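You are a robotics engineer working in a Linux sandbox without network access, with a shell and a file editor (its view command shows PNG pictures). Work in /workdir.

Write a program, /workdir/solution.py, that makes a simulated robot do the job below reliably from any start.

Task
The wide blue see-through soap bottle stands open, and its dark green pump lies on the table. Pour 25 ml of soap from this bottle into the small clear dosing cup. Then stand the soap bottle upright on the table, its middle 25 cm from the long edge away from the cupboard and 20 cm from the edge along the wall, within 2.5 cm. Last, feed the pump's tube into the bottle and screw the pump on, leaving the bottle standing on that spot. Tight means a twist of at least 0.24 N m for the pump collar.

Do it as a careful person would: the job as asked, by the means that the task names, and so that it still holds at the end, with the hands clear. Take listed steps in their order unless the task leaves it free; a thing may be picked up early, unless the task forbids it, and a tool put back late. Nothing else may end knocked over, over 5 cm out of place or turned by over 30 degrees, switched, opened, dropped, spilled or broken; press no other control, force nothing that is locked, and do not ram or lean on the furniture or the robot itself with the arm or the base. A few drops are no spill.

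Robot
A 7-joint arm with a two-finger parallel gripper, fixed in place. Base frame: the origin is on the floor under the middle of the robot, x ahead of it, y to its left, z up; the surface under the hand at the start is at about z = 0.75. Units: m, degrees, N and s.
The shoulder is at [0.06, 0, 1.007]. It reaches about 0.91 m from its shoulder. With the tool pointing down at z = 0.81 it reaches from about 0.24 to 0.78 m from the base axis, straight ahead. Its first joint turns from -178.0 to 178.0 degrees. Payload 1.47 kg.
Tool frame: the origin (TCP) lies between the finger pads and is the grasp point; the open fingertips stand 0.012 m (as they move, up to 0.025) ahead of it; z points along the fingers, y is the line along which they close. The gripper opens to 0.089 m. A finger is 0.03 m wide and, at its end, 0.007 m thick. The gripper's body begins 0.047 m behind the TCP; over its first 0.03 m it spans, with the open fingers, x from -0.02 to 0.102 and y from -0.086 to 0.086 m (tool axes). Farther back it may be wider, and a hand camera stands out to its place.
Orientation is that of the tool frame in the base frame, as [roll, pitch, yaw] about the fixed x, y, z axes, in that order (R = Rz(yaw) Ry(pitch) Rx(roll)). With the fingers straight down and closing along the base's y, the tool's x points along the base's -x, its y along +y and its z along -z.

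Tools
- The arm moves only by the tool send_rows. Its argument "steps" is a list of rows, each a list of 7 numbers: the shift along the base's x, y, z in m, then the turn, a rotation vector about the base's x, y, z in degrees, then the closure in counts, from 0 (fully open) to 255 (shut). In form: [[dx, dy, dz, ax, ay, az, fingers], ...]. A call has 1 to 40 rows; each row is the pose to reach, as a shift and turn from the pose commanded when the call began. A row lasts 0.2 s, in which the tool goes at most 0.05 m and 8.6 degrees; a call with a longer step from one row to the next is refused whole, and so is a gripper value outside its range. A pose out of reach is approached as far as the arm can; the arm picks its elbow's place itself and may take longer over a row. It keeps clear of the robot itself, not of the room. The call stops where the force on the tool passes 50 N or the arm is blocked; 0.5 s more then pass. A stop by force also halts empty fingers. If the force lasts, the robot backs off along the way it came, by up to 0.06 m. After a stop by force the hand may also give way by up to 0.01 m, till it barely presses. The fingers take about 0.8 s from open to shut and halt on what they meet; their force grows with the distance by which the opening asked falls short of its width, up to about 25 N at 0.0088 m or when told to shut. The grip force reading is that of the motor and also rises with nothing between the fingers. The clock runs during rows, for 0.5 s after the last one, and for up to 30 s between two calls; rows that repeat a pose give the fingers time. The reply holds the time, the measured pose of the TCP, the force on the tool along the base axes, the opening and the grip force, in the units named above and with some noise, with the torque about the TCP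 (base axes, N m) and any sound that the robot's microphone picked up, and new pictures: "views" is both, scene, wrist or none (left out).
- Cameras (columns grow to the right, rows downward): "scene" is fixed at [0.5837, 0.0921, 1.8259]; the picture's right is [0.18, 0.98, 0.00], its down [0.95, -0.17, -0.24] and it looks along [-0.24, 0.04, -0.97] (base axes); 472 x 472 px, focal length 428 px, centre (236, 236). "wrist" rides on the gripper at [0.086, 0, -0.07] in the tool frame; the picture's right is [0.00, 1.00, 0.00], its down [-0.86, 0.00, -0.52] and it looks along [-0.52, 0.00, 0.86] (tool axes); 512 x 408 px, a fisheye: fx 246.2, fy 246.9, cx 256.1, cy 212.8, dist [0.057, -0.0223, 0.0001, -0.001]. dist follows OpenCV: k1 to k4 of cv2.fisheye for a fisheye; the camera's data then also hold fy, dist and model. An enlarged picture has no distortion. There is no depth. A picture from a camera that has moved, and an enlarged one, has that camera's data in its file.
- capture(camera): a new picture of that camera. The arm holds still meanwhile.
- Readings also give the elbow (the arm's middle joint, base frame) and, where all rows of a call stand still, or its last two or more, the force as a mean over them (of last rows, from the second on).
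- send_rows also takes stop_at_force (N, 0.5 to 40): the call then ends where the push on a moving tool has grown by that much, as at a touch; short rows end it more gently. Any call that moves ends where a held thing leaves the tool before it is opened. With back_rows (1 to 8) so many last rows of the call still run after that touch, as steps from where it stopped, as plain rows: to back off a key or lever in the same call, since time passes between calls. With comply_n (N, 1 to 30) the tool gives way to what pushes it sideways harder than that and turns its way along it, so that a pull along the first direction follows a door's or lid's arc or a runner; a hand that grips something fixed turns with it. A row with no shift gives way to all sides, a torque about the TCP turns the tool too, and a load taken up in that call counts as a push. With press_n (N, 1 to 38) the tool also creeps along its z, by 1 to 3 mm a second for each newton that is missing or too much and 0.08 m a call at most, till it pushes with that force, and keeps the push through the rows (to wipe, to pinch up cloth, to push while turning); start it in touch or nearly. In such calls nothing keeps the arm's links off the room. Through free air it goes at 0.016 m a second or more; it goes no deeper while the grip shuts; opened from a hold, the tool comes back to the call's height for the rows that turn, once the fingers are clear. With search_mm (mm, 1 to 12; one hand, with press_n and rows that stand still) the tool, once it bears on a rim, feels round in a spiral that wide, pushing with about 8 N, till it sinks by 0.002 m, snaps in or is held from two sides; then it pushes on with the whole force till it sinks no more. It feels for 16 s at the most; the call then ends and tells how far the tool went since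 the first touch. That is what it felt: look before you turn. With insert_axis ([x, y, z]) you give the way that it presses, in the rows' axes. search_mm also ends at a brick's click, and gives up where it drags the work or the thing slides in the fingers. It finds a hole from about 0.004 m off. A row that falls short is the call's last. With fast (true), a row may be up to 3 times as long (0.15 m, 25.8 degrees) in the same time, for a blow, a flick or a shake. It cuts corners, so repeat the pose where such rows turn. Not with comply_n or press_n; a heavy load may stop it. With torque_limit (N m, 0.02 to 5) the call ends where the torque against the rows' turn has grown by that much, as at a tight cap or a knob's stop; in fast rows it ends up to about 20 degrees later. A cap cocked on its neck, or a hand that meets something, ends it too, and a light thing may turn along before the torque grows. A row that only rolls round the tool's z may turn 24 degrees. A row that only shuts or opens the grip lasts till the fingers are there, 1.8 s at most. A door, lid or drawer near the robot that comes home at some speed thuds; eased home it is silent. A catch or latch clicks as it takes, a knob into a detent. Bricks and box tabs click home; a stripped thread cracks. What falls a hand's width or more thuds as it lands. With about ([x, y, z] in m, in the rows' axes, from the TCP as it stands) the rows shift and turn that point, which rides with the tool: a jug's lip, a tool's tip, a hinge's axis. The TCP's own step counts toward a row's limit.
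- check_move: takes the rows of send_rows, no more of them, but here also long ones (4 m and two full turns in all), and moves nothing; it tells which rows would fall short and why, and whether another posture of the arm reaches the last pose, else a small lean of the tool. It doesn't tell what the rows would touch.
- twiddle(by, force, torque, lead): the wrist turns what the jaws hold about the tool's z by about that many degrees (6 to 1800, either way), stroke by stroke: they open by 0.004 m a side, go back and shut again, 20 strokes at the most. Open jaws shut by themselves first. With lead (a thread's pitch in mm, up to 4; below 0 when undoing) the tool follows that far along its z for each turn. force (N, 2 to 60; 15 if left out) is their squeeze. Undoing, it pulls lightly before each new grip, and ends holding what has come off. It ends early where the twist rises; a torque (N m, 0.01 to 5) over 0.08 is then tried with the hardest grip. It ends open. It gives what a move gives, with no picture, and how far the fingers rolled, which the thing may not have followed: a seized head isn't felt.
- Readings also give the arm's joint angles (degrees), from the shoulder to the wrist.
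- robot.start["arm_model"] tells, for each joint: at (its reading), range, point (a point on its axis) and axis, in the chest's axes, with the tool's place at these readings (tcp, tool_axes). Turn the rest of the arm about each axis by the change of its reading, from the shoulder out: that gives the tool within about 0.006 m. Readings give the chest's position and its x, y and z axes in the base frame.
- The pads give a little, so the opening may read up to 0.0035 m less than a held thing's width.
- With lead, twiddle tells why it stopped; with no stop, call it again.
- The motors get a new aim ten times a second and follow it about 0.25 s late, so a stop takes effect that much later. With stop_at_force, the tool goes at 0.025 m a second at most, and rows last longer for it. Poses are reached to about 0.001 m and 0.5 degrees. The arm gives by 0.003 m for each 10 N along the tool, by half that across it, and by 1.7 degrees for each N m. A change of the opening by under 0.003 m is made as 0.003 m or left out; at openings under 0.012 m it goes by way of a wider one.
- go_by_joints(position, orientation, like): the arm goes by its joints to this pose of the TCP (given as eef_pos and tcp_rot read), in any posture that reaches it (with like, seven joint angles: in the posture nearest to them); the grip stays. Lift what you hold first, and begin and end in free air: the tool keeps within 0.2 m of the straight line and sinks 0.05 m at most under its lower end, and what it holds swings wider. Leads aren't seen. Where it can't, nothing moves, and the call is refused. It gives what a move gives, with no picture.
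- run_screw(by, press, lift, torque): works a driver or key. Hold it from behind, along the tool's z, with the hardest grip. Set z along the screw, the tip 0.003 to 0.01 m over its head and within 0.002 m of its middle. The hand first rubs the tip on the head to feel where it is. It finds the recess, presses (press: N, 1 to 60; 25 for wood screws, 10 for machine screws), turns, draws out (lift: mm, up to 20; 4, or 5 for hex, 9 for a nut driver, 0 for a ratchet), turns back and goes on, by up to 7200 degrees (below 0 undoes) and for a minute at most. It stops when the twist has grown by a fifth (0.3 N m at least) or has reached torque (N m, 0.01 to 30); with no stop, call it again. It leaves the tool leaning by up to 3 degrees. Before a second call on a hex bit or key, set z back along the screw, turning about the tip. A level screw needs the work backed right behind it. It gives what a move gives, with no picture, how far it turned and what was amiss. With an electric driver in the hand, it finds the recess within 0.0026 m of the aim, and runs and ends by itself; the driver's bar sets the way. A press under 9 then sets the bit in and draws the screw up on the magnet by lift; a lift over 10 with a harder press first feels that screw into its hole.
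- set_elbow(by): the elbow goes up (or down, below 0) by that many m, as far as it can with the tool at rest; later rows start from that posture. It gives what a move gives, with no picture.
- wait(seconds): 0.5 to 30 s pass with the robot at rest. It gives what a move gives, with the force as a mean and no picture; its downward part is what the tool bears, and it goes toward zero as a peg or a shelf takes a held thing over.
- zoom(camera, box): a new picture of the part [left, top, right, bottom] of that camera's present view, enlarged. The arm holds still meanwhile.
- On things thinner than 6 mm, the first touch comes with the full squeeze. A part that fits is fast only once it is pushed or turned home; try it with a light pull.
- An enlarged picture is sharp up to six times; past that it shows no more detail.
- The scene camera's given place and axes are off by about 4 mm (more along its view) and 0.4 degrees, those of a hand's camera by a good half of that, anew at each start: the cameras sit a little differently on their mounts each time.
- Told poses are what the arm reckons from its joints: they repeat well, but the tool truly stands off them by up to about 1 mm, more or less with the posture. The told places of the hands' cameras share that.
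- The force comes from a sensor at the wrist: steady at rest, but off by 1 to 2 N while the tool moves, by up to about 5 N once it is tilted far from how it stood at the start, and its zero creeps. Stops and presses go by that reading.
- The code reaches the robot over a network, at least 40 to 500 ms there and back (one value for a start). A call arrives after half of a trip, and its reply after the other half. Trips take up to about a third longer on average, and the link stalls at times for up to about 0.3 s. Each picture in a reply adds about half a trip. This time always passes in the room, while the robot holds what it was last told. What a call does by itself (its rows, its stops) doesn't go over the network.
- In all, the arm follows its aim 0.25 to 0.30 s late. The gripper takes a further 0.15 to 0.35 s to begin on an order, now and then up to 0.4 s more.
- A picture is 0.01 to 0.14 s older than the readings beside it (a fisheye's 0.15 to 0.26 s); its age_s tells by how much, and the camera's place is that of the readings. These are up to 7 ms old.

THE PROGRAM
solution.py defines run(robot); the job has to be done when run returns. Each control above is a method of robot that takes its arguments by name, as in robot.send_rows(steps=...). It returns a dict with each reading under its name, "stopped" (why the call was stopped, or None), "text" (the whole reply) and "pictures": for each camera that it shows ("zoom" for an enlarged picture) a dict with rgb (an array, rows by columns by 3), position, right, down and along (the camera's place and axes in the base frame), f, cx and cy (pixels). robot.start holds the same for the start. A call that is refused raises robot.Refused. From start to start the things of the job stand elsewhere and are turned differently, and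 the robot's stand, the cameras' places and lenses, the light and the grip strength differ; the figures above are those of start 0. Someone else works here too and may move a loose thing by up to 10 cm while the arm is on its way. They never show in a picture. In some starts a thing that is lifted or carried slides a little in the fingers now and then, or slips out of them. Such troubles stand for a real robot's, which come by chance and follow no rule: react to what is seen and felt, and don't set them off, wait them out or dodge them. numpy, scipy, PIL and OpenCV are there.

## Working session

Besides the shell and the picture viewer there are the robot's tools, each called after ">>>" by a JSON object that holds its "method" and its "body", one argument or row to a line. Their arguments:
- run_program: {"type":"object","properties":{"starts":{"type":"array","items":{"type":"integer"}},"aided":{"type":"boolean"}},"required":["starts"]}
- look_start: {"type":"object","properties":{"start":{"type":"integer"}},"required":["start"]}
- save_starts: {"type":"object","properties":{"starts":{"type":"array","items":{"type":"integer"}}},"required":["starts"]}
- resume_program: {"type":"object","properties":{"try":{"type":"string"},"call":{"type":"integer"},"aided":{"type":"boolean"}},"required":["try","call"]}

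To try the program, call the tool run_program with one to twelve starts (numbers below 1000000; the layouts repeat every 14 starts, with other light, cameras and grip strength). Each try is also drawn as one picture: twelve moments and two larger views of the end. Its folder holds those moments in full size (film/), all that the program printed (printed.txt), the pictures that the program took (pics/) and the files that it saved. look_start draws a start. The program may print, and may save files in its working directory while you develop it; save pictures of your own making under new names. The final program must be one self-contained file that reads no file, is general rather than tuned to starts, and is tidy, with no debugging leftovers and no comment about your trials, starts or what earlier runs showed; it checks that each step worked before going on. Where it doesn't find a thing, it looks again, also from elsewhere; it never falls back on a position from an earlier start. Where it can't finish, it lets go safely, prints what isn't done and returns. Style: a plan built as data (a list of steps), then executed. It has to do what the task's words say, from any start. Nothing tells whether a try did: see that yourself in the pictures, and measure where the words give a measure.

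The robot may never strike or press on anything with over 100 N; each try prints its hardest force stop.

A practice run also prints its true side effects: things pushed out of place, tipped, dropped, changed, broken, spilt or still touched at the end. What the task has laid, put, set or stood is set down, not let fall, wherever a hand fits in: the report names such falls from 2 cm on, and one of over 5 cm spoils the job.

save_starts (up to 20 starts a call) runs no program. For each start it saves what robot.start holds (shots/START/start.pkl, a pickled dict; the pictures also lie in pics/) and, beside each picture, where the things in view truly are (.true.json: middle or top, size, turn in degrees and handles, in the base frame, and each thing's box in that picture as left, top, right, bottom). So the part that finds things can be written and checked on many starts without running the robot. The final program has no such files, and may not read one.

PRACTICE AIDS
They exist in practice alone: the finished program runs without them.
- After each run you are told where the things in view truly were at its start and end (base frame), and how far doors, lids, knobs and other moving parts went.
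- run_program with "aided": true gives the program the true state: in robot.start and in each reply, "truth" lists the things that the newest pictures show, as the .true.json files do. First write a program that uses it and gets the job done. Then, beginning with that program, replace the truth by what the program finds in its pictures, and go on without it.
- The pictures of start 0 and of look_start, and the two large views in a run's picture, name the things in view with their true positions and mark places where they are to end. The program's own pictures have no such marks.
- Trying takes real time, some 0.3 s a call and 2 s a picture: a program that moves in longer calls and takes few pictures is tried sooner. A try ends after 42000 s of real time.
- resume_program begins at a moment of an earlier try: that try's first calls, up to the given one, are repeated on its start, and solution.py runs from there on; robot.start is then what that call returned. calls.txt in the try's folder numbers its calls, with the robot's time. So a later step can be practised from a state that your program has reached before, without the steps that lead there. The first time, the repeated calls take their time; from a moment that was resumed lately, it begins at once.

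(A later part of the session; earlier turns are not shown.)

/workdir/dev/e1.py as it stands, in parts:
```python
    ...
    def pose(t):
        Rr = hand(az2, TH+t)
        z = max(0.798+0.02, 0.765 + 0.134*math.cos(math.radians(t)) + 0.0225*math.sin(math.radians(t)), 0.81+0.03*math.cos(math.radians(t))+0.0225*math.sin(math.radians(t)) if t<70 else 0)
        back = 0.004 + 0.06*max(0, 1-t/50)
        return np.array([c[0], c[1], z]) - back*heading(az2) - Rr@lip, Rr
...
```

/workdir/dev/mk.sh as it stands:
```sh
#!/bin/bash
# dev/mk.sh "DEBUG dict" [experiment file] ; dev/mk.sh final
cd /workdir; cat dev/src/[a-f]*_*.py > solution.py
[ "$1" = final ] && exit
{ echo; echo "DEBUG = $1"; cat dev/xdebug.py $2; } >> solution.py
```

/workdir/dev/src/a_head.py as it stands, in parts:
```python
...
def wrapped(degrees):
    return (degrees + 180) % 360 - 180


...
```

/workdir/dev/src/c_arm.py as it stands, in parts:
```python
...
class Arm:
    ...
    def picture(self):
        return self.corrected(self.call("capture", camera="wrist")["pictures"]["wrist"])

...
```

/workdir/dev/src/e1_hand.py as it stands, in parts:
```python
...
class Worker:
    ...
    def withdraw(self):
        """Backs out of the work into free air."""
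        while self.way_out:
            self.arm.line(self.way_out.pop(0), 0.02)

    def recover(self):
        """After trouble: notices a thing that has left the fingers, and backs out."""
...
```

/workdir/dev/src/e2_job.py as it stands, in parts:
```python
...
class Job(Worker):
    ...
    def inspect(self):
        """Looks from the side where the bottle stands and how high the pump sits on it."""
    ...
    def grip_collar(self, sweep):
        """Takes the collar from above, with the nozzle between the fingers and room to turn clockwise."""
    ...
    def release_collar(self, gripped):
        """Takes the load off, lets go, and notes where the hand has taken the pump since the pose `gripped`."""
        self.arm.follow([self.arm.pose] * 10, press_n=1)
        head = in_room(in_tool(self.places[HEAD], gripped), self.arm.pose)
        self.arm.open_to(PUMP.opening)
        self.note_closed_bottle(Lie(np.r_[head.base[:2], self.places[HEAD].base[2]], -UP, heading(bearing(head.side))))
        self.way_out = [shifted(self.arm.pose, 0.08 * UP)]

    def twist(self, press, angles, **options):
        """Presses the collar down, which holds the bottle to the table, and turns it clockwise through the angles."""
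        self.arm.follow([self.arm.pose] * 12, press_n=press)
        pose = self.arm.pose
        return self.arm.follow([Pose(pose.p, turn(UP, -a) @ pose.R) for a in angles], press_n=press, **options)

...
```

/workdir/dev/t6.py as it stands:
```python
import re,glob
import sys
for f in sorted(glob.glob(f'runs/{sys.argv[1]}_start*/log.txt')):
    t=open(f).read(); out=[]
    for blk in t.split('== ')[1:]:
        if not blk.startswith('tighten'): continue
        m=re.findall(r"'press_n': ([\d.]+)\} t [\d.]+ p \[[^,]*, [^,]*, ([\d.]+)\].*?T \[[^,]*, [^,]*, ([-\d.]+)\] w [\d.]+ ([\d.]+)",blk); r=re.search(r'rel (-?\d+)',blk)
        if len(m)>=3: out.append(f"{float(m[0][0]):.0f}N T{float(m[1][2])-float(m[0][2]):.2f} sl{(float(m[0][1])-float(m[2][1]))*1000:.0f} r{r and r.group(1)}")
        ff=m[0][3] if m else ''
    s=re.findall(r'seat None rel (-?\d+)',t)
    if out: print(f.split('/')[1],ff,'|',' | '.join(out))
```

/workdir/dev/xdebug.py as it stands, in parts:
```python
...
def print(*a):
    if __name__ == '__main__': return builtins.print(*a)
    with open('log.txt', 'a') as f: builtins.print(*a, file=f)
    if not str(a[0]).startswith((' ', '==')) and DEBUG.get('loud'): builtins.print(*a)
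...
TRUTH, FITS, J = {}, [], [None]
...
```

>>> {"method": "run_program", "body": {
  "starts": [33,34,37,43,39,103,105,109],
  "aided": true
}}

```text
start 33: the program crashed; ended at 445 s after 250 calls; force stops 0; side effects: none; picture: runs/061_start33/film.png
truly, at the start (base frame, m): soap pump bottle middle [0.665, 0.468, 0.817], turned -41.0 degrees; dosing cup middle [0.467, -0.096, 0.774], turned 68.0 degrees; table top top [0.7, -0.025, 0.75], turned 0.0 degrees; pump collar middle [0.654, 0.239, 0.771], turned 0.0 degrees; soap pump middle [0.656, 0.151, 0.76], slid to -0.0 (shut 0.0, open 0.011)
truly, at the end (base frame, m): soap pump bottle middle [0.477, 0.408, 0.817], turned 130.0 degrees; dosing cup middle [0.467, -0.096, 0.774], turned 68.0 degrees; table top top [0.7, -0.025, 0.75], turned 0.0 degrees; soap pump middle [0.478, 0.404, 0.913], slid to -0.0 (shut 0.0, open 0.011); pump swivel middle [0.477, 0.408, 0.893], turned to -0.0 degrees (shut 0.0, open 360.0); pump collar middle [0.477, 0.408, 0.825], turned -68.0 degrees; white spray button middle [0.835, 0.446, 0.859], slid to -0.0 (shut 0.0, open 0.005); spray hood middle [0.835, 0.446, 0.856], turned -25.0 degrees; spray top middle [0.835, 0.446, 0.803], turned -25.0 degrees; slim spray bottle middle [0.835, 0.446, 0.795], turned -25.0 degrees; spray top middle [0.896, 0.436, 0.811], turned 20.0 degrees
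truly, parts that move: soap pump slides from 0 (shut) to 11 (open) mm: -0 at the start, -0 to -0 on the way, -0 at the end; white spray button slides from 0 (shut) to 5 (open) mm: -0 at the start, -0 to -0 on the way, -0 at the end; blue spray button slides from 0 (shut) to 5 (open) mm: -0 at the start, -0 to -0 on the way, -0 at the end; pump swivel turns from 0 (shut) to 360 (open) degrees: -0 at the start, -0 to -0 on the way, -0 at the end; kitchen scale tare button slides from 0 (shut) to 2 (open) mm: -0 at the start, -0 to -0 on the way, -0 at the end
Traceback (most recent call last):
  File "solution.py", line 1487, in run
    job.arm.rest(0.5); save(job, f"state_{job.arm.reply['t']:.1f}.pkl"); print(f"   saved {job.arm.reply['t']:.1f}"); raise Stop
                                                                                                                      ^^^^^^^^^^
<run_path>.Stop

During handling of the above exception, another exception occurred:

Traceback (most recent call last):
  File "solution.py", line 1489, in run
    if 'experiment' in globals(): experiment(job)
                                  ~~~~~~~~~~^^^^^
  File "solution.py", line 1548, in experiment
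    arm.overview(); arm.picture(); sponge = np.array(TRUTH['table top']['top']) + [0.006, -0.17, 0]; job.grip_collar(0); h = arm.pose.p[2] - TABLE_Z
                                                                                                     ~~~~~~~~~~~~~~~^^^
  File "solution.py", line 1245, in grip_collar
    raise Trouble("the pump's head is not where it was")
<run_path>.Trouble: the pump's head is not where it was

start 34: the program ran to its end; ended at 422 s after 242 calls; force stops 0; side effects: soap bottle/cap is still touched; picture: runs/061_start34/film.png
truly, at the start (base frame, m): soap pump bottle middle [0.41, 0.057, 0.817], turned 158.0 degrees; dosing cup middle [0.506, 0.082, 0.774], turned 87.0 degrees; table top top [0.75, -0.025, 0.75], turned 0.0 degrees; jar lid middle [0.64, -0.2, 0.779], turned 0.0 degrees; travel jar middle [0.64, -0.2, 0.766], turned 0.0 degrees; soap pump middle [0.706, 0.151, 0.76], slid to -0.0 (shut 0.0, open 0.011); pump swivel middle [0.703, 0.172, 0.763], turned to -0.0 degrees (shut 0.0, open 360.0)
truly, at the end (base frame, m): soap pump bottle middle [0.533, 0.406, 0.918], turned 88.0 degrees; dosing cup middle [0.506, 0.082, 0.774], turned 87.0 degrees; table top top [0.75, -0.025, 0.75], turned 0.0 degrees; pump swivel middle [0.533, 0.407, 0.993], turned to -0.0 degrees (shut 0.0, open 360.0); soap pump middle [0.536, 0.409, 1.014], slid to -0.0 (shut 0.0, open 0.011); pump collar middle [0.533, 0.406, 0.926], turned 35.0 degrees; white spray button middle [0.749, 0.277, 0.859], slid to -0.0 (shut 0.0, open 0.005); spray hood middle [0.749, 0.277, 0.856], turned -25.0 degrees; spray top middle [0.749, 0.277, 0.803], turned -25.0 degrees; slim spray bottle middle [0.749, 0.277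, 0.795], turned -25.0 degrees; blue spray button middle [0.811, 0.267, 0.874], slid to -0.0 (shut 0.0, open 0.005); spray top middle [0.811, 0.267, 0.811], turned 20.0 degrees; tall spray bottle middle [0.811, 0.267, 0.803], turned 20.0 degrees
truly, parts that move: soap pump slides from 0 (shut) to 11 (open) mm: -0 at the start, -0 to -0 on the way, -0 at the end; pump swivel turns from 0 (shut) to 360 (open) degrees: -0 at the start, -0 to -0 on the way, -0 at the end; white spray button slides from 0 (shut) to 5 (open) mm: -0 at the start, -0 to -0 on the way, -0 at the end; blue spray button slides from 0 (shut) to 5 (open) mm: -0 at the start, -0 to -0 on the way, -0 at the end

start 37: the program ran to its end; ended at 580 s after 312 calls; force stops 0; side effects: soap bottle/cap is still touched; picture: runs/061_start37/film.png
truly, at the start (base frame, m): soap pump bottle middle [0.577, 0.412, 0.817], turned 158.0 degrees; dosing cup middle [0.755, 0.079, 0.774], turned -37.0 degrees; table top top [0.7, 0.025, 0.75], turned 0.0 degrees; jar lid middle [0.59, -0.15, 0.779], turned 0.0 degrees; bottle cap middle [0.6, -0.28, 0.831], turned -85.0 degrees; medium travel bottle middle [0.6, -0.28, 0.793], turned -85.0 degrees; bottle cap middle [0.69, -0.285, 0.831], turned -95.0 degrees; sponge middle [0.72, -0.15, 0.766]; soap pump middle [0.656, 0.201, 0.76], slid to -0.0 (shut 0.0, open 0.011)
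truly, at the end (base frame, m): soap pump bottle middle [0.709, -0.14, 0.835], turned -170.0 degrees; dosing cup middle [0.755, 0.079, 0.774], turned -37.0 degrees; table top top [0.7, 0.025, 0.75], turned 0.0 degrees; pump swivel middle [0.709, -0.142, 0.911], turned to -0.0 degrees (shut 0.0, open 360.0); pump collar middle [0.709, -0.141, 0.843], turned -152.0 degrees; soap pump middle [0.705, -0.145, 0.931], slid to -0.0 (shut 0.0, open 0.011); sponge middle [0.719, -0.151, 0.762]; bottle cap middle [0.69, -0.285, 0.831], turned -95.0 degrees; jar lid middle [0.59, -0.15, 0.779], turned 0.0 degrees; medium travel bottle middle [0.69, -0.285, 0.793], turned -95.0 degrees; bottle cap middle [0.6, -0.28, 0.831], turned -85.0 degrees; funnel middle [0.795, -0.27, 0.787], turned 110.0 degrees; medium travel bottle middle [0.6, -0.28, 0.793], turned -85.0 degrees; mixing cup middle [0.785, -0.395, 0.8], turned 0.0 degrees; khaki cloth middle [0.997, -0.124, 0.764], its own corners [[0.858, -0.258, 0.753], [1.08, -0.336, 0.753], [1.149, 0.006, 0.753], [0.932, 0.088, 0.753]], 52% lying open; kitchen scale middle [0.64, -0.46, 0.759], turned -90.0 degrees
truly, parts that move: soap pump slides from 0 (shut) to 11 (open) mm: -0 at the start, -0 to -0 on the way, -0 at the end; white spray button slides from 0 (shut) to 5 (open) mm: -0 at the start, -0 to -0 on the way, -0 at the end; blue spray button slides from 0 (shut) to 5 (open) mm: -0 at the start, -0 to -0 on the way, -0 at the end; pump swivel turns from 0 (shut) to 360 (open) degrees: -0 at the start, -0 to -0 on the way, -0 at the end; kitchen scale tare button slides from 0 (shut) to 2 (open) mm: -0 at the start, -0 to -0 on the way, -0 at the end

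start 43: the program ran to its end; ended at 476 s after 259 calls; force stops 0; side effects: soap bottle/cap is still touched; picture: runs/061_start43/film.png
truly, at the start (base frame, m): soap pump bottle middle [0.567, -0.013, 0.817], turned 37.0 degrees; dosing cup middle [0.381, 0.006, 0.774], turned 122.0 degrees; table top top [0.7, -0.075, 0.75], turned 0.0 degrees; jar lid middle [0.59, -0.25, 0.779], turned 0.0 degrees; bottle cap middle [0.6, -0.38, 0.831], turned -85.0 degrees
truly, at the end (base frame, m): soap pump bottle middle [0.709, -0.239, 0.834], turned -121.0 degrees; dosing cup middle [0.381, 0.006, 0.774], turned 122.0 degrees; pump swivel middle [0.708, -0.248, 0.909], turned to -0.0 degrees (shut 0.0, open 360.0); soap pump middle [0.708, -0.254, 0.929], slid to -0.0 (shut 0.0, open 0.011); pump collar middle [0.709, -0.24, 0.842], turned -84.0 degrees; sponge middle [0.718, -0.248, 0.763]; bottle cap middle [0.69, -0.385, 0.831], turned -95.0 degrees; jar lid middle [0.59, -0.25, 0.779], turned 0.0 degrees; medium travel bottle middle [0.69, -0.385, 0.793], turned -95.0 degrees; bottle cap middle [0.6, -0.38, 0.831], turned -85.0 degrees; travel jar middle [0.59, -0.25, 0.766], turned 0.0 degrees; funnel middle [0.795, -0.37, 0.787], turned 110.0 degrees; medium travel bottle middle [0.6, -0.38, 0.793], turned -85.0 degrees; mixing cup middle [0.785, -0.495, 0.8], turned 0.0 degrees; khaki cloth middle [0.997, -0.224, 0.764], its own corners [[0.858, -0.358, 0.753], [1.08, -0.436, 0.753], [1.149, -0.094, 0.753], [0.932, -0.012, 0.753]], 52% lying open; kitchen scale middle [0.64, -0.56, 0.759], turned -90.0 degrees
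truly, parts that move: white spray button slides from 0 (shut) to 5 (open) mm: -0 at the start, -0 to -0 on the way, -0 at the end; pump swivel turns from 0 (shut) to 360 (open) degrees: -0 at the start, -0 to -0 on the way, -0 at the end; soap pump slides from 0 (shut) to 11 (open) mm: -0 at the start, -0 to -0 on the way, -0 at the end; blue spray button slides from 0 (shut) to 5 (open) mm: -0 at the start, -0 to -0 on the way, -0 at the end

start 39: the program ran to its end; ended at 522 s after 284 calls; force stops 0; side effects: soap bottle/cap is still touched; picture: runs/061_start39/film.png
truly, at the start (base frame, m): soap pump bottle middle [0.471, 0.085, 0.817], turned 4.0 degrees; dosing cup middle [0.288, -0.186, 0.774], turned -100.0 degrees; table top top [0.7, -0.025, 0.75], turned 0.0 degrees
truly, at the end (base frame, m): soap pump bottle middle [0.707, -0.188, 0.834], turned -113.0 degrees; table top top [0.7, -0.025, 0.75], turned 0.0 degrees; pump swivel middle [0.71, -0.193, 0.909], turned to -0.0 degrees (shut 0.0, open 360.0); soap pump middle [0.714, -0.196, 0.929], slid to -0.0 (shut 0.0, open 0.011); pump collar middle [0.707, -0.188, 0.842], turned -24.0 degrees; sponge middle [0.717, -0.2, 0.763]; bottle cap middle [0.69, -0.335, 0.831], turned -95.0 degrees; jar lid middle [0.59, -0.2, 0.779], turned 0.0 degrees; medium travel bottle middle [0.69, -0.335, 0.793], turned -95.0 degrees; bottle cap middle [0.6, -0.33, 0.831], turned -85.0 degrees; travel jar middle [0.59, -0.2, 0.766], turned 0.0 degrees; funnel middle [0.795, -0.32, 0.787], turned 110.0 degrees; medium travel bottle middle [0.6, -0.33, 0.793], turned -85.0 degrees; mixing cup middle [0.785, -0.445, 0.8], turned 0.0 degrees; khaki cloth middle [0.997, -0.174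, 0.764], its own corners [[0.858, -0.308, 0.753], [1.08, -0.386, 0.753], [1.149, -0.044, 0.753], [0.932, 0.038, 0.753]], 52% lying open; kitchen scale middle [0.64, -0.51, 0.759], turned -90.0 degrees
truly, parts that move: soap pump slides from 0 (shut) to 11 (open) mm: -0 at the start, -0 to -0 on the way, -0 at the end; pump swivel turns from 0 (shut) to 360 (open) degrees: -0 at the start, -0 to -0 on the way, -0 at the end; white spray button slides from 0 (shut) to 5 (open) mm: -0 at the start, -0 to -0 on the way, -0 at the end; blue spray button slides from 0 (shut) to 5 (open) mm: -0 at the start, -0 to -0 on the way, -0 at the end; kitchen scale tare button slides from 0 (shut) to 2 (open) mm: -0 at the start, -0 to -0 on the way, -0 at the end

start 103: the program ran to its end; ended at 626 s after 320 calls; force stops 0; side effects: soap bottle/cap is still touched; picture: runs/061_start103/film.png
truly, at the start (base frame, m): soap pump bottle middle [0.665, 0.468, 0.817], turned -41.0 degrees; dosing cup middle [0.467, -0.096, 0.774], turned 68.0 degrees; table top top [0.7, -0.025, 0.75], turned 0.0 degrees
truly, at the end (base frame, m): soap pump bottle middle [0.708, -0.188, 0.834], turned -175.0 degrees; dosing cup middle [0.467, -0.096, 0.774], turned 68.0 degrees; table top top [0.7, -0.025, 0.75], turned 0.0 degrees; pump swivel middle [0.712, -0.197, 0.909], turned to 0.1 degrees (shut 0.0, open 360.0); soap pump middle [0.715, -0.203, 0.929], slid to -0.0 (shut 0.0, open 0.011); pump collar middle [0.709, -0.189, 0.842], turned -55.0 degrees; sponge middle [0.716, -0.199, 0.763]; bottle cap middle [0.69, -0.335, 0.831], turned -95.0 degrees; jar lid middle [0.59, -0.2, 0.779], turned 0.0 degrees; medium travel bottle middle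 [0.69, -0.335, 0.793], turned -95.0 degrees; bottle cap middle [0.6, -0.33, 0.831], turned -85.0 degrees; travel jar middle [0.59, -0.2, 0.766], turned 0.0 degrees; funnel middle [0.795, -0.32, 0.787], turned 110.0 degrees; medium travel bottle middle [0.6, -0.33, 0.793], turned -85.0 degrees; mixing cup middle [0.785, -0.445, 0.8], turned 0.0 degrees; khaki cloth middle [0.997, -0.174, 0.764], its own corners [[0.858, -0.308, 0.753], [1.08, -0.386, 0.753], [1.149, -0.044, 0.753], [0.932, 0.038, 0.753]], 52% lying open
truly, parts that move: white spray button slides from 0 (shut) to 5 (open) mm: -0 at the start, -0 to -0 on the way, -0 at the end; blue spray button slides from 0 (shut) to 5 (open) mm: -0 at the start, -0 to -0 on the way, -0 at the end; soap pump slides from 0 (shut) to 11 (open) mm: -0 at the start, -0 to -0 on the way, -0 at the end; pump swivel turns from 0 (shut) to 360 (open) degrees: -0 at the start, -0 to 0.1 on the way, 0.1 at the end; kitchen scale tare button slides from 0 (shut) to 2 (open) mm: -0 at the start, -0 to -0 on the way, -0 at the end

start 105: the program ran to its end; ended at 507 s after 255 calls; force stops 0; side effects: soap bottle/cap is still touched; picture: runs/061_start105/film.png
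truly, at the start (base frame, m): soap pump bottle middle [0.615, 0.453, 0.817], turned 126.0 degrees; dosing cup middle [0.469, 0.05, 0.774], turned -58.0 degrees; table top top [0.7, 0.025, 0.75], turned 0.0 degrees
truly, at the end (base frame, m): soap pump bottle middle [0.711, -0.14, 0.834], turned -52.0 degrees; dosing cup middle [0.469, 0.05, 0.774], turned -58.0 degrees; table top top [0.7, 0.025, 0.75], turned 0.0 degrees; pump swivel middle [0.709, -0.149, 0.909], turned to 0.0 degrees (shut 0.0, open 360.0); soap pump middle [0.706, -0.155, 0.929], slid to -0.0 (shut 0.0, open 0.011); pump collar middle [0.711, -0.141, 0.843], turned -114.0 degrees; sponge middle [0.719, -0.148, 0.763]; bottle cap middle [0.69, -0.285, 0.831], turned -95.0 degrees; jar lid middle [0.59, -0.15, 0.779], turned 0.0 degrees; medium travel bottle middle [0.69, -0.285, 0.793], turned -95.0 degrees; bottle cap middle [0.6, -0.28, 0.831], turned -85.0 degrees; travel jar middle [0.59, -0.15, 0.766], turned 0.0 degrees; funnel middle [0.795, -0.27, 0.787], turned 110.0 degrees; medium travel bottle middle [0.6, -0.28, 0.793], turned -85.0 degrees; mixing cup middle [0.785, -0.395, 0.8], turned 0.0 degrees; khaki cloth middle [0.997, -0.124, 0.764], its own corners [[0.858, -0.258, 0.753], [1.08, -0.336, 0.753], [1.149, 0.006, 0.753], [0.932, 0.088, 0.753]], 52% lying open
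truly, parts that move: white spray button slides from 0 (shut) to 5 (open) mm: -0 at the start, -0 to -0 on the way, -0 at the end; blue spray button slides from 0 (shut) to 5 (open) mm: -0 at the start, -0 to -0 on the way, -0 at the end; soap pump slides from 0 (shut) to 11 (open) mm: -0 at the start, -0 to -0 on the way, -0 at the end; pump swivel turns from 0 (shut) to 360 (open) degrees: -0 at the start, -0 to -0 on the way, 0 at the end; kitchen scale tare button slides from 0 (shut) to 2 (open) mm: -0 at the start, -0 to -0 on the way, -0 at the end

start 109: the program ran to its end; ended at 463 s after 286 calls; force stops 0; side effects: soap bottle/cap is still touched; picture: runs/061_start109/film.png
truly, at the start (base frame, m): soap pump bottle middle [0.471, 0.085, 0.817], turned 4.0 degrees; dosing cup middle [0.288, -0.186, 0.774], turned -100.0 degrees; table top top [0.7, -0.025, 0.75], turned 0.0 degrees; bottle cap middle [0.6, -0.33, 0.831], turned -85.0 degrees; jar lid middle [0.59, -0.2, 0.779], turned 0.0 degrees; travel jar middle [0.59, -0.2, 0.766], turned 0.0 degrees; medium travel bottle middle [0.6, -0.33, 0.793], turned -85.0 degrees; bottle cap middle [0.69, -0.335, 0.831], turned -95.0 degrees; medium travel bottle middle [0.69, -0.335, 0.793], turned -95.0 degrees; sponge middle [0.72, -0.2, 0.766]
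truly, at the end (base frame, m): soap pump bottle middle [0.709, -0.192, 0.836], turned -158.0 degrees; dosing cup middle [0.288, -0.186, 0.774], turned -100.0 degrees; table top top [0.7, -0.025, 0.75], turned 0.0 degrees; pump swivel middle [0.709, -0.197, 0.912], turned to -0.0 degrees (shut 0.0, open 360.0); soap pump middle [0.713, -0.2, 0.932], slid to -0.0 (shut 0.0, open 0.011); pump collar middle [0.709, -0.193, 0.844], turned -38.0 degrees; sponge middle [0.718, -0.2, 0.763]; bottle cap middle [0.69, -0.335, 0.831], turned -95.0 degrees; jar lid middle [0.59, -0.2, 0.779], turned 0.0 degrees; medium travel bottle middle [0.69, -0.335, 0.793], turned -95.0 degrees; bottle cap middle [0.6, -0.33, 0.831], turned -85.0 degrees; travel jar middle [0.59, -0.2, 0.766], turned 0.0 degrees; funnel middle [0.795, -0.32, 0.787], turned 110.0 degrees; medium travel bottle middle [0.6, -0.33, 0.793], turned -85.0 degrees; mixing cup middle [0.785, -0.445, 0.8], turned 0.0 degrees; khaki cloth middle [0.997, -0.174, 0.764], its own corners [[0.858, -0.308, 0.753], [1.08, -0.386, 0.753], [1.149, -0.044, 0.753], [0.932, 0.038, 0.753]], 52% lying open
truly, parts that move: soap pump slides from 0 (shut) to 11 (open) mm: -0 at the start, -0 to -0 on the way, -0 at the end; pump swivel turns from 0 (shut) to 360 (open) degrees: -0 at the start, -0 to -0 on the way, -0 at the end; white spray button slides from 0 (shut) to 5 (open) mm: -0 at the start, -0 to -0 on the way, -0 at the end; blue spray button slides from 0 (shut) to 5 (open) mm: -0 at the start, -0 to -0 on the way, -0 at the end; kitchen scale tare button slides from 0 (shut) to 2 (open) mm: -0 at the start, -0 to -0 on the way, -0 at the end
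```

```bash
cd /workdir; dev/mk.sh final; cmp solution.py dev/final_060.py && echo restored; for d in runs/061_start*; do echo "--- $d"; grep -v '^ \|^==\|^creep' $d/log.txt | cut -c1-130 | uniq -c; grep '>>' $d/log.txt | awk '{printf "%s ", $5} END {print ""; print $0}'; grep '^creep' $d/log.txt | cut -c1-150; done
```

```text
restored
--- runs/061_start103
      1 pick up the pump: a move did not arrive: stopped in row 7: the held thing left the tool; the commanded pose is now the measured on
      1 the pump slipped out of the fingers
      1 feed the tube into the bottle: a move did not arrive: the held thing left the tool; the commanded pose is now the measured one
      1 the pump slipped out of the fingers
      1 pick up the pump: a move did not arrive: stopped in row 8: the held thing left the tool; the commanded pose is now the measured on
      1 the pump slipped out of the fingers
      1 Done, with 25.0 ml in the cup.
-144 67 -81 -227 -227 -236 -237 -237 -238 -238 
   >> seat 3.3 rel -238 pivot 0.89 off [0. 1.] tilt 0 0 press 21 tugs 4 turned 449
creep 20 -3/-238:0.04 -6/-238:0.08 -9/-238:0.11 -12/-238:0.14 -14/-238:0.16 -17/-237:0.19 -20/-237:0.20 -24/-237:0.19 z 0.9187 tilt 3
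creep 22 -2/-237:0.18 -3/-238:0.20 -4/-237:0.19 -6/-238:0.21 -8/-238:0.21 -9/-237:0.21 -10/-238:0.22 -12/-237:0.22 z 0.9159 tilt 5
creep 24 -2/-238:0.22 -3/-238:0.23 -5/-238:0.24 -6/-238:0.25 -8/-238:0.25 -9/-238:0.25 -11/-238:0.26 -12/-239:0.26 z 0.9145 tilt 7
creep 26 -2/-239:0.27 -3/-239:0.28 -4/-240:0.28 -6/-240:0.29 -7/-239:0.29 -9/-240:0.29 z 0.9136 tilt 8
--- runs/061_start105
      1 Done, with 25.0 ml in the cup.
34 -115 -266 -51 -51 -58 -59 -60 -60 -60 
   >> seat 3.9 rel -60 pivot 0.89 off [ 1. -1.] tilt 0 0 press 21 tugs 4 turned 445
creep 20 -3/-60:0.03 -6/-60:0.07 -9/-60:0.12 -12/-59:0.14 -14/-59:0.16 -18/-59:0.19 -21/-59:0.21 -23/-60:0.22 z 0.9186 tilt 2
creep 22 -2/-59:0.22 -3/-60:0.22 -5/-60:0.21 -6/-59:0.23 -7/-60:0.23 -9/-60:0.24 -10/-60:0.24 -12/-59:0.25 z 0.9169 tilt 3
creep 24 -2/-60:0.27 -3/-60:0.26 -4/-60:0.28 -6/-60:0.29 -8/-60:0.29 -9/-61:0.29 -10/-61:0.29 -12/-61:0.30 z 0.9153 tilt 6
creep 26 -2/-61:0.28 -3/-61:0.30 -4/-61:0.31 -6/-62:0.30 -8/-61:0.30 -9/-62:0.30 z 0.9139 tilt 7
--- runs/061_start109
      1 tapped 1 moved [-1.1  0.1 -2.9] az 120 F [0.2, 0.2, 0.6]
      1 Done, with 25.0 ml in the cup.
-162 54 -92 -231 -231 -231 -231 -239 -238 -239 -239 -239 
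   >> seat 3.0 rel -239 pivot 0.89 off [1. 1.] tilt 0 0 press 21 tugs 4 turned 448
creep 20 -3/-240:0.03 -6/-239:0.08 -9/-240:0.12 -11/-239:0.14 -14/-239:0.18 -18/-239:0.19 -20/-239:0.23 -23/-239:0.24 z 0.9188 tilt 1
creep 22 -2/-240:0.24 -3/-239:0.25 -4/-239:0.25 -6/-239:0.26 -8/-239:0.26 -9/-239:0.26 -11/-239:0.26 -12/-240:0.27 z 0.9166 tilt 2
creep 24 -2/-239:0.27 -3/-239:0.29 -5/-239:0.29 -6/-239:0.30 -8/-240:0.30 -9/-239:0.31 -10/-240:0.32 -12/-239:0.31 z 0.9153 tilt 3
creep 26 -2/-239:0.30 -3/-239:0.31 -4/-240:0.33 -6/-240:0.32 -8/-240:0.22 -9/-240:0.16 z 0.9096 tilt 3
--- runs/061_start33
      1 Done, with 25.0 ml in the cup.
-121 89 -56 -191 -191 -191 -191 -198 -197 -198 -198 -198 -198 
   >> seat 1.3 rel -198 pivot 0.89 off [-7.  0.] tilt 0 0 press 23 tugs 4 turned 436
--- runs/061_start34
      1 Done, with 25.0 ml in the cup.
      1 no way
25 -127 84 -46 -46 -53 -53 -53 -53 -53 -53 -53 
   >> seat 2.8 rel -53 pivot 0.89 off [ 2. -2.] tilt 0 0 press 21 tugs 4 turned 434
--- runs/061_start37
      1 pick up the bottle: a move did not arrive: stopped in row 8: the held thing left the tool; the commanded pose is now the measured 
      1 the soap bottle slipped out of the fingers
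      1 Done, with 25.0 ml in the cup.
-266 -54 -201 23 23 19 18 18 18 18 18 18 18 
   >> seat 2.9 rel 18 pivot 0.89 off [-1.  1.] tilt 0 0 press 19 tugs 4 turned 439
creep 20 -3/17:0.03 -5/18:0.07 -8/18:0.10 -11/18:0.14 -14/18:0.16 -17/18:0.19 -20/18:0.20 -23/18:0.20 z 0.9196 tilt 1
creep 22 -2/18:0.21 -3/18:0.22 -4/18:0.23 -6/18:0.25 -7/18:0.25 -8/18:0.25 -10/18:0.26 -12/18:0.25 z 0.917 tilt 3
creep 24 -2/18:0.25 -3/18:0.25 -4/17:0.26 -6/18:0.27 -7/18:0.27 -9/18:0.27 -10/17:0.29 -12/17:0.30 z 0.9152 tilt 4
creep 26 -2/18:0.09 -3/17:0.15 -5/18:0.17 -6/18:0.10 -8/17:0.14 -9/18:0.16 z 0.9049 tilt 1
--- runs/061_start39
      1 Done, with 25.0 ml in the cup.
-195 18 -130 -265 -265 -270 89 89 89 89 88 88 
   >> seat 3.8 rel 88 pivot 0.89 off [ 2. -0.] tilt 0 0 press 21 tugs 4 turned 439
creep 20 -3/88:0.04 -6/89:0.06 -9/88:0.10 -11/88:0.13 -14/88:0.16 -18/88:0.19 -20/88:0.21 -23/88:0.22 z 0.9181 tilt 1
creep 22 -2/89:0.23 -3/88:0.24 -5/88:0.22 -6/89:0.22 -8/88:0.23 -9/88:0.23 -10/89:0.23 -12/89:0.23 z 0.9162 tilt 2
creep 24 -1/89:0.22 -3/88:0.24 -4/88:0.24 -6/88:0.22 -7/89:0.23 -9/88:0.23 -10/88:0.24 -12/88:0.24 z 0.9147 tilt 3
creep 26 -1/88:0.25 -3/89:0.27 -4/88:0.28 -6/89:0.28 -7/88:0.28 -9/89:0.28 z 0.9138 tilt 5
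--- runs/061_start43
      1 Done, with 25.0 ml in the cup.
-228 -16 -161 50 50 41 40 39 38 38 
   >> seat 2.8 rel 38 pivot 0.89 off [-3. -2.] tilt 0 0 press 25 tugs 4 turned 449
creep 20 -3/38:0.04 -6/39:0.08 -9/38:0.10 -12/39:0.14 -15/39:0.18 -18/39:0.20 -20/38:0.21 -24/38:0.20 z 0.919 tilt 1
creep 22 -1/39:0.21 -3/38:0.22 -5/39:0.23 -6/38:0.21 -8/39:0.21 -9/38:0.21 -10/38:0.20 -12/39:0.22 z 0.9164 tilt 4
creep 24 -1/39:0.22 -3/39:0.24 -4/38:0.24 -6/38:0.23 -8/38:0.26 -9/38:0.26 -10/38:0.25 -12/38:0.26 z 0.9151 tilt 5
creep 26 -2/38:0.28 -3/38:0.28 -4/38:0.30 -6/38:0.30 -7/37:0.29 -9/37:0.30 z 0.9141 tilt 7
```

```bash
cd /workdir; python3 dev/t6.py 061 2>&1 | cut -c1-220; grep -l "fast\|repeat" dev/x*.py dev/e*.py dev/p*.py; for f in dev/x[1-8].py; do echo "## $f"; grep -n "twist\|press_n\|fast\|twiddle" $f | cut -c1-190 | head -6; done; grep saved runs/061_start103/log.txt runs/061_start43/log.txt runs/061_start34/log.txt; ls runs/061_start103; grep -B8 -A3 "see how" runs/061_start33/log.txt | tail -14 | cut -c1-170
```

```text
061_start103 27.9 | 21N T0.16 sl3 r-236 | 21N T0.13 sl4 r-237 | 21N T0.13 sl3 r-237 | 21N T0.14 sl3 r-238
061_start105 27.5 | 21N T0.15 sl2 r-58 | 21N T0.16 sl3 r-59 | 21N T0.13 sl3 r-60 | 21N T0.15 sl2 r-60
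061_start109 21.2 | 21N T0.16 sl5 r-239 | 21N T0.13 sl7 r-238 | 21N T0.10 sl6 r-239 | 21N T0.20 sl7 r-239
061_start33 20.5 | 21N T0.16 sl2 r-198 | 23N T0.20 sl5 r-197 | 23N T0.15 sl2 r-198 | 25N T0.16 sl12 r-198 | 23N T0.16 sl4 r-198
061_start34 24.0 | 21N T0.18 sl3 r-53 | 21N T0.17 sl5 r-53 | 21N T0.14 sl3 r-53 | 21N T0.19 sl4 r-53
061_start37 23.4 | 21N T0.07 sl3 r19 | 21N T0.12 sl8 r18 | 19N T0.09 sl3 r18 | 19N T0.07 sl3 r18 | 19N T0.13 sl4 r18
061_start39 25.3 | 21N T0.17 sl3 r-270 | 21N T0.13 sl3 r89 | 21N T0.06 sl3 r89 | 21N T0.21 sl3 r88
061_start43 23.1 | 21N T0.13 sl2 r41 | 23N T0.21 sl3 r40 | 23N T0.17 sl3 r39 | 23N T0.13 sl3 r38
dev/x5.py
## dev/x1.py
## dev/x2.py
## dev/x3.py
## dev/x4.py
## dev/x5.py
14:    return arm.follow([Pose(p.p, turn(UP, -pace * i) @ p.R) for i in range(1, round(abs(degs / pace)) + 1)], press_n=press, **k)
23:        arm.follow([arm.pose] * 10, press_n=1); arm.open_to(0.06); arm.line(shifted(arm.pose, 0.08 * UP))
28:    arm.follow([arm.pose] * 12, press_n=1); z = arm.pose.p[2]; arm.picture()
37:        p = arm.pose; st = arm.follow([Pose(p.p, turn(UP, -a) @ p.R)] * 2, fast=True)
41:    st = arm.follow([Pose(p.p, turn(UP, -a) @ p.R) for a in angles], press_n=press, **k)
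46:        if n == 0: arm.follow([arm.pose] * 12, press_n=25)
## dev/x6.py
17:        st = arm.follow([arm.pose] * 10, press_n=press, search_mm=4, insert_axis=[0, 0, -1]); print('      ', st, '|', arm.reply['text'][:600].replace('\n', ' ')); off('     searched')
## dev/x7.py
## dev/x8.py
runs/061_start103/log.txt:   saved 552.1
runs/061_start43/log.txt:   saved 411.2
runs/061_start34/log.txt:   saved 406.7
calls.txt
film
film.png
log.txt
pics
printed.txt
solution.py
state_552.1.pkl
   send_rows{'press_n': 21.0} t 297.1 p [0.487, 0.4095, 0.8978] rot [179.6, -0.4, 121.5] F [-3.95, -3.7, 18.35] T [-0.32, 0.24, 0.01] w 0.0272 20.7 
--
   send_rows{'press_n': 25.0} t 396.2 p [0.4846, 0.4125, 0.8853] rot [-179.4, -1.4, 25.6] F [0.1, -0.31, 24.3] T [-0.22, -0.01, 0.18] w 0.0275 21.1 
   send_rows{'press_n': 1} t 398.9 p [0.4795, 0.4087, 0.8853] rot [-179.8, -0.1, 25.3] F [1.09, 1.35, 4.71] T [-0.02, -0.09, 0.01] w 0.0275 20.5 
   >> seat 3.1 rel -198 pivot 0.89 off [-6. -1.] tilt 0 0 press 23 tugs 3 turned 436
== tighten the collar t 402.2
   send_rows{'press_n': 23.0} t 417.0 p [0.4804, 0.4113, 0.8981] rot [179.9, -1.0, 44.3] F [-3.24, -3.28, 19.87] T [-0.21, 0.19, -0.01] w 0.0272 20.5 
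   send_rows{'press_n': 23.0} t 425.4 p [0.4824, 0.4124, 0.8938] rot [-178.9, 0.3, -72.3] F [0.23, -0.29, 22.6] T [-0.15, 0.07, 0.15] w 0.0275 20.7 
   send_rows{'press_n': 1} t 428.1 p [0.4773, 0.4086, 0.8942] rot [-179.8, -0.3, -72.5] F [1.07, 1.08, 4.55] T [-0.02, -0.11, 0.0] w 0.0275 21.1 
   >> seat None rel -198 pivot 0.89 off [-7.  0.] tilt 0 0 press 23 tugs 4 turned 436
== see how the pump sits t 431.5
   >> seat 1.3 rel -198 pivot 0.89 off [-7.  0.] tilt 0 0 press 23 tugs 4 turned 436
Done, with 25.0 ml in the cup.
   saved 438.5
```

```bash
cd /workdir; grep -n " 552.1 " runs/061_start103/calls.txt; grep -n " 411.2 " runs/061_start43/calls.txt;  grep -n " 438.5 " runs/061_start33/calls.txt; sed -n 30,60p dev/x5.py | cut -c1-200; ls runs/061_start33/pics | tail -4
cat > dev/x11.py <<'EOF'
def relnow(): return wrapped(TRUTH['pump collar']['yaw'] - TRUTH['soap pump bottle']['yaw'] + 90) - 90
def experiment(job):
    arm = job.arm; DEBUG['fits'] = DEBUG['moves'] = 0
    for press in DEBUG['presses']:
        for _ in range(3):
            try:
                gripped = job.grip_collar(120); break
            except Trouble as t:
                print('trouble', t); job.recover(); job.inspect()
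        top = arm.pose.p[2]; rels = []
        arm.picture(); rels.append(relnow())
        job.twist(press, np.repeat(range(9, 118, 9), 3)); T = arm.reply['ft_torque'][2]
        job.release_collar(gripped); slid = top - arm.pose.p[2]; arm.picture(); rels.append(relnow()); job.withdraw(); arm.picture(); rels.append(relnow())
        print(f"round {press} slid {slid * 1000:.1f} T {T} rel {rels} off {((np.array(TRUTH['soap pump bottle']['centre'][:2]) - job.spot) * 1000).round(0)}")
EOF
dev/mk.sh "dict(resume='061_start103', presses=[23, 25, 25, 27, 27, 29], loud=1)" dev/x11.py
```

```text
271:271 552.1 s wait
210:210 411.2 s wait
243:243 438.5 s wait
        p = arm.pose; arm.follow([Pose(p.p, turn(UP, 1.38) @ p.R)])
        v.append(wrapped(TRUTH['pump collar']['yaw'] - TRUTH['soap pump bottle']['yaw'] + 90) - 90); b.append(TRUTH['soap pump bottle']['yaw'])
    print(f"   {tag}: rel {np.mean(v):.2f} (turned {b[-1]-b[0]}) z {z} w {arm.opening} at {TRUTH['soap pump bottle']['centre']}"); DEBUG['moves'] = m
def relnow(): return wrapped(TRUTH['pump collar']['yaw'] - TRUTH['soap pump bottle']['yaw'] + 90) - 90
def flick(job, a, n=1):
    arm = job.arm
    for i in range(n):
        p = arm.pose; st = arm.follow([Pose(p.p, turn(UP, -a) @ p.R)] * 2, fast=True)
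        if st: print('   ', st[:100])
def rows(job, press, angles, **k):
    arm = job.arm; p = arm.pose
    st = arm.follow([Pose(p.p, turn(UP, -a) @ p.R) for a in angles], press_n=press, **k)
    if st: print('   ', st[:80])
def loosen(job):
    arm = job.arm; arm.picture(); n = 0
    while relnow() < -169 and n < 16:
        if n == 0: arm.follow([arm.pose] * 12, press_n=25)
        spin(job, 25, 8 if relnow() < -173 else 3, -8 if relnow() < -173 else -3); n += 1
    print('    loosened', relnow(), n)
def experiment(job):
    arm = job.arm; DEBUG['fits'] = DEBUG['moves'] = 0
    for press, step, hold in ((16, 9, 3), (16, 9, 3), (16, 5, 2), (16, 15, 3), (19, 9, 3), (19, 9, 2), (22, 9, 3), (22, 5, 2), (22, 15, 3), (25, 9, 3)):
        regrip(job, 0.006, 150); z = arm.pose.p[2]
        angles = np.repeat(np.arange(1, 150 // step + 1) * step, hold)[:40]
        arm.follow([arm.pose] * 12, press_n=press); rows(job, press, angles); r = arm.reply
        fine(job, f"{press} {step} {hold} Tz {r['ft_torque'][2]} F {r['force']} slid {(z - arm.pose.p[2]) * 1000:.1f}")
285_wrist.json
285_wrist.png
290_zoom.json
290_zoom.png
```

>>> {"method": "resume_program", "body": {
  "try": "061_start103",
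  "call": 271,
  "aided": true
}}

```text
start 103: the program ran to its end; ended at 766 s after 94 calls; force stops 0; side effects: none; picture: runs/062_start103/film.png
truly, at the start (base frame, m): soap pump bottle middle [0.665, 0.468, 0.817], turned -41.0 degrees; dosing cup middle [0.467, -0.096, 0.774], turned 68.0 degrees; table top top [0.7, -0.025, 0.75], turned 0.0 degrees
truly, at the end (base frame, m): soap pump bottle middle [0.485, 0.404, 0.817], turned -30.0 degrees; dosing cup middle [0.467, -0.096, 0.774], turned 68.0 degrees; table top top [0.7, -0.025, 0.75], turned 0.0 degrees; soap pump middle [0.485, 0.408, 0.913], slid to -0.0 (shut 0.0, open 0.011); pump swivel middle [0.485, 0.404, 0.893], turned to 0.1 degrees (shut 0.0, open 360.0); pump collar middle [0.485, 0.404, 0.825], turned 92.0 degrees; white spray button middle [0.835, 0.446, 0.859], slid to -0.0 (shut 0.0, open 0.005); spray hood middle [0.835, 0.446, 0.856], turned -25.0 degrees; spray top middle [0.835, 0.446, 0.803], turned -25.0 degrees; slim spray bottle middle [0.835, 0.446, 0.795], turned -25.0 degrees; blue spray button middle [0.896, 0.436, 0.874], slid to -0.0 (shut 0.0, open 0.005); spray top middle [0.896, 0.436, 0.811], turned 20.0 degrees; tall spray bottle middle [0.896, 0.436, 0.803], turned 20.0 degrees
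truly, parts that move: white spray button slides from 0 (shut) to 5 (open) mm: -0 at the start, -0 to -0 on the way, -0 at the end; blue spray button slides from 0 (shut) to 5 (open) mm: -0 at the start, -0 to -0 on the way, -0 at the end; soap pump slides from 0 (shut) to 11 (open) mm: -0 at the start, -0 to -0 on the way, -0 at the end; kitchen scale tare button slides from 0 (shut) to 2 (open) mm: -0 at the start, -0 to -0 on the way, -0 at the end; pump swivel turns from 0 (shut) to 360 (open) degrees: 0.1 at the start, 0.1 to 0.1 on the way, 0.1 at the end
round 23 slid 11.6 T 0.12 rel [-238.0, -238.0, -238.0] off [-2. -0.]
round 25 slid 13.4 T 0.18 rel [-238.0, -238.0, -238.0] off [-2. -0.]
round 25 slid 13.9 T 0.23 rel [-238.0, -238.0, -238.0] off [-2. -1.]
round 27 slid 13.1 T 0.18 rel [-238.0, -238.0, -238.0] off [-3. -1.]
round 27 slid 12.6 T 0.22 rel [-238.0, -238.0, -238.0] off [-1. -3.]
round 29 slid 12.8 T 0.2 rel [-238.0, -238.0, -238.0] off [-1. -3.]
```

View /workdir/runs/061_start33/pics/290_zoom.png

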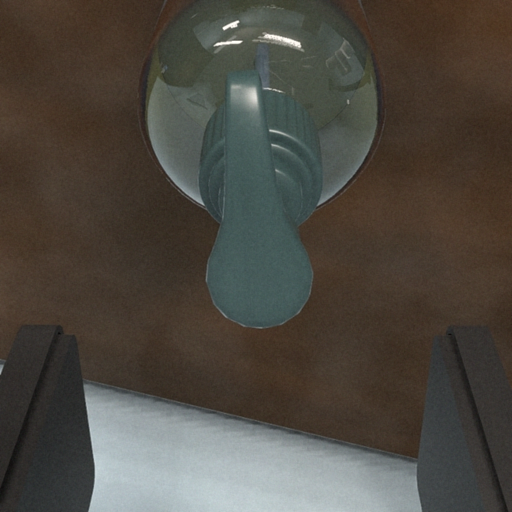

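```bash
cd /workdir; dev/mk.sh final; grep -l ": rel .*(turned" runs/*/log.txt runs/*/printed.txt 2>/dev/null | while read f; do echo "## $f"; grep ": rel .*(turned" $f | sed 's/ z 0.*//; s/F \[[^]]*\]//' | cut -c1-90 | head -16; done | head -70; sed -n 1,30p dev/x5.py | cut -c1-180
```

```text
## runs/033_start2/log.txt
   start: rel -172.12 (turned 10.0)
   M1: rel -173.25 (turned 10.0)
   M1: rel -173.88 (turned 10.0)
   M1: rel -174.12 (turned 10.0)
   M2 18: rel -174.50 (turned 9.0)
   M2 18: rel -174.88 (turned 10.0)
   M2 18: rel -175.12 (turned 9.0)
   M2 24: rel -175.50 (turned 10.0)
   M2 24: rel -176.25 (turned 10.0)
   M2 24: rel -176.12 (turned 10.0)
   M2 30: rel -176.38 (turned 10.0)
   M2 30: rel -177.00 (turned 10.0)
   M2 30: rel -177.12 (turned 9.0)
## runs/034_start2/log.txt
   end: rel -174.50 (turned 9.0)
## runs/035_start2/log.txt
   18 25 2: rel -173.38 (turned 10.0)
   18 25 2: rel -173.62 (turned 10.0)
## runs/036_start2/log.txt
   slow: rel -174.88 (turned 9.0)
   mid: rel -177.12 (turned 10.0)
   quick: rel -176.88 (turned 10.0)
   stopgo: rel -178.38 (turned 9.0)
## runs/037_start2/log.txt
   16 9 3 Tz 0.17  slid 1.2: rel -175.75 (turned 10.0)
   16 9 3 Tz 0.14  slid 1.3: rel -176.62 (turned 10.0)
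   16 5 2 Tz 0.12  slid 1.2: rel -176.62 (turned 10.0)
   16 15 3 Tz 0.1  slid 1.6: rel -176.50 (turned 9.0)
   19 9 3 Tz 0.15  slid 2.4: rel -177.50 (turned 9.0)
   19 9 2 Tz 0.1  slid 2.5: rel -178.12 (turned 10.0)
   22 9 3 Tz 0.18  slid 5.9: rel -178.75 (turned 10.0)
   22 5 2 Tz 0.2  slid 3.0: rel -178.88 (turned 9.0)
   22 15 3 Tz 0.22  slid 3.4: rel -179.50 (turned 9.0)
   25 9 3 Tz 0.22  slid 13.8: rel -179.25 (turned 9.0)
def rel(tag):
    J[0].arm.picture(); b, c, s = TRUTH['soap pump bottle'], TRUTH['pump collar'], TRUTH['pump swivel']
    print(f"   {tag}: bottle {b['centre']} yaw {b['yaw']} tilt {b['tilt']} collar {c['yaw']} rel {wrapped(c['yaw']-b['yaw'])} pivot {s['pivot']} swivel {s['now']} pump {TRUTH['soap
def over(job, sweep=60):
    arm = job.arm
    def path(lean):
        azimuth, at = bearing(job.places[HEAD].side) + lean, on_table(job.places[HEAD].base, 0.142)
        return [Pose(at + 0.08 * UP, hand_axes(azimuth, 90)), *(Pose(at, hand_axes(azimuth - a, 90)) for a in range(0, sweep + 1, 30))]
    arm.open_to(0.06)
    lean = job.reach({lean: path(lean) for lean in (0, 180)}, ignore=HEAD)
    job.sight_head(); arm.move(path(lean)[0]); return path(lean)[1]
def spin(job, press, degs, pace, **k):
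    arm = job.arm; p = arm.pose
    return arm.follow([Pose(p.p, turn(UP, -pace * i) @ p.R) for i in range(1, round(abs(degs / pace)) + 1)], press_n=press, **k)
def creep(job, press, step, n, tag):
    arm = job.arm; DEBUG['moves'] = 0; out = []; y0 = arm.reply['tcp_rot'][2]; z0 = arm.pose.p[2]
    for i in range(n):
        spin(job, press, abs(step), step); out.append(f"{wrapped(arm.reply['tcp_rot'][2] - y0):.1f}:{arm.reply['ft_torque'][2]:.2f}")
    print('   ', tag, ' '.join(out), f"dz {(arm.pose.p[2]-z0)*1000:.1f}"); rel(tag)
def regrip(job, dz, sweep=60):
    arm = job.arm
    if arm.closure == 255:
        arm.follow([arm.pose] * 10, press_n=1); arm.open_to(0.06); arm.line(shifted(arm.pose, 0.08 * UP))
    arm.picture(); job.places[HEAD] = job.places[HEAD]._replace(side=heading(TRUTH['pump collar']['yaw']))
    at = over(job, sweep); arm.line(shifted(at, dz * UP)); arm.shut()
def fine(job, tag):
    arm = job.arm; m = DEBUG.get('moves', 1); DEBUG['moves'] = 0; v = []; b = []
    arm.follow([arm.pose] * 12, press_n=1); z = arm.pose.p[2]; arm.picture()
    for i in range(8):
        p = arm.pose; arm.follow([Pose(p.p, turn(UP, 1.38) @ p.R)])
```

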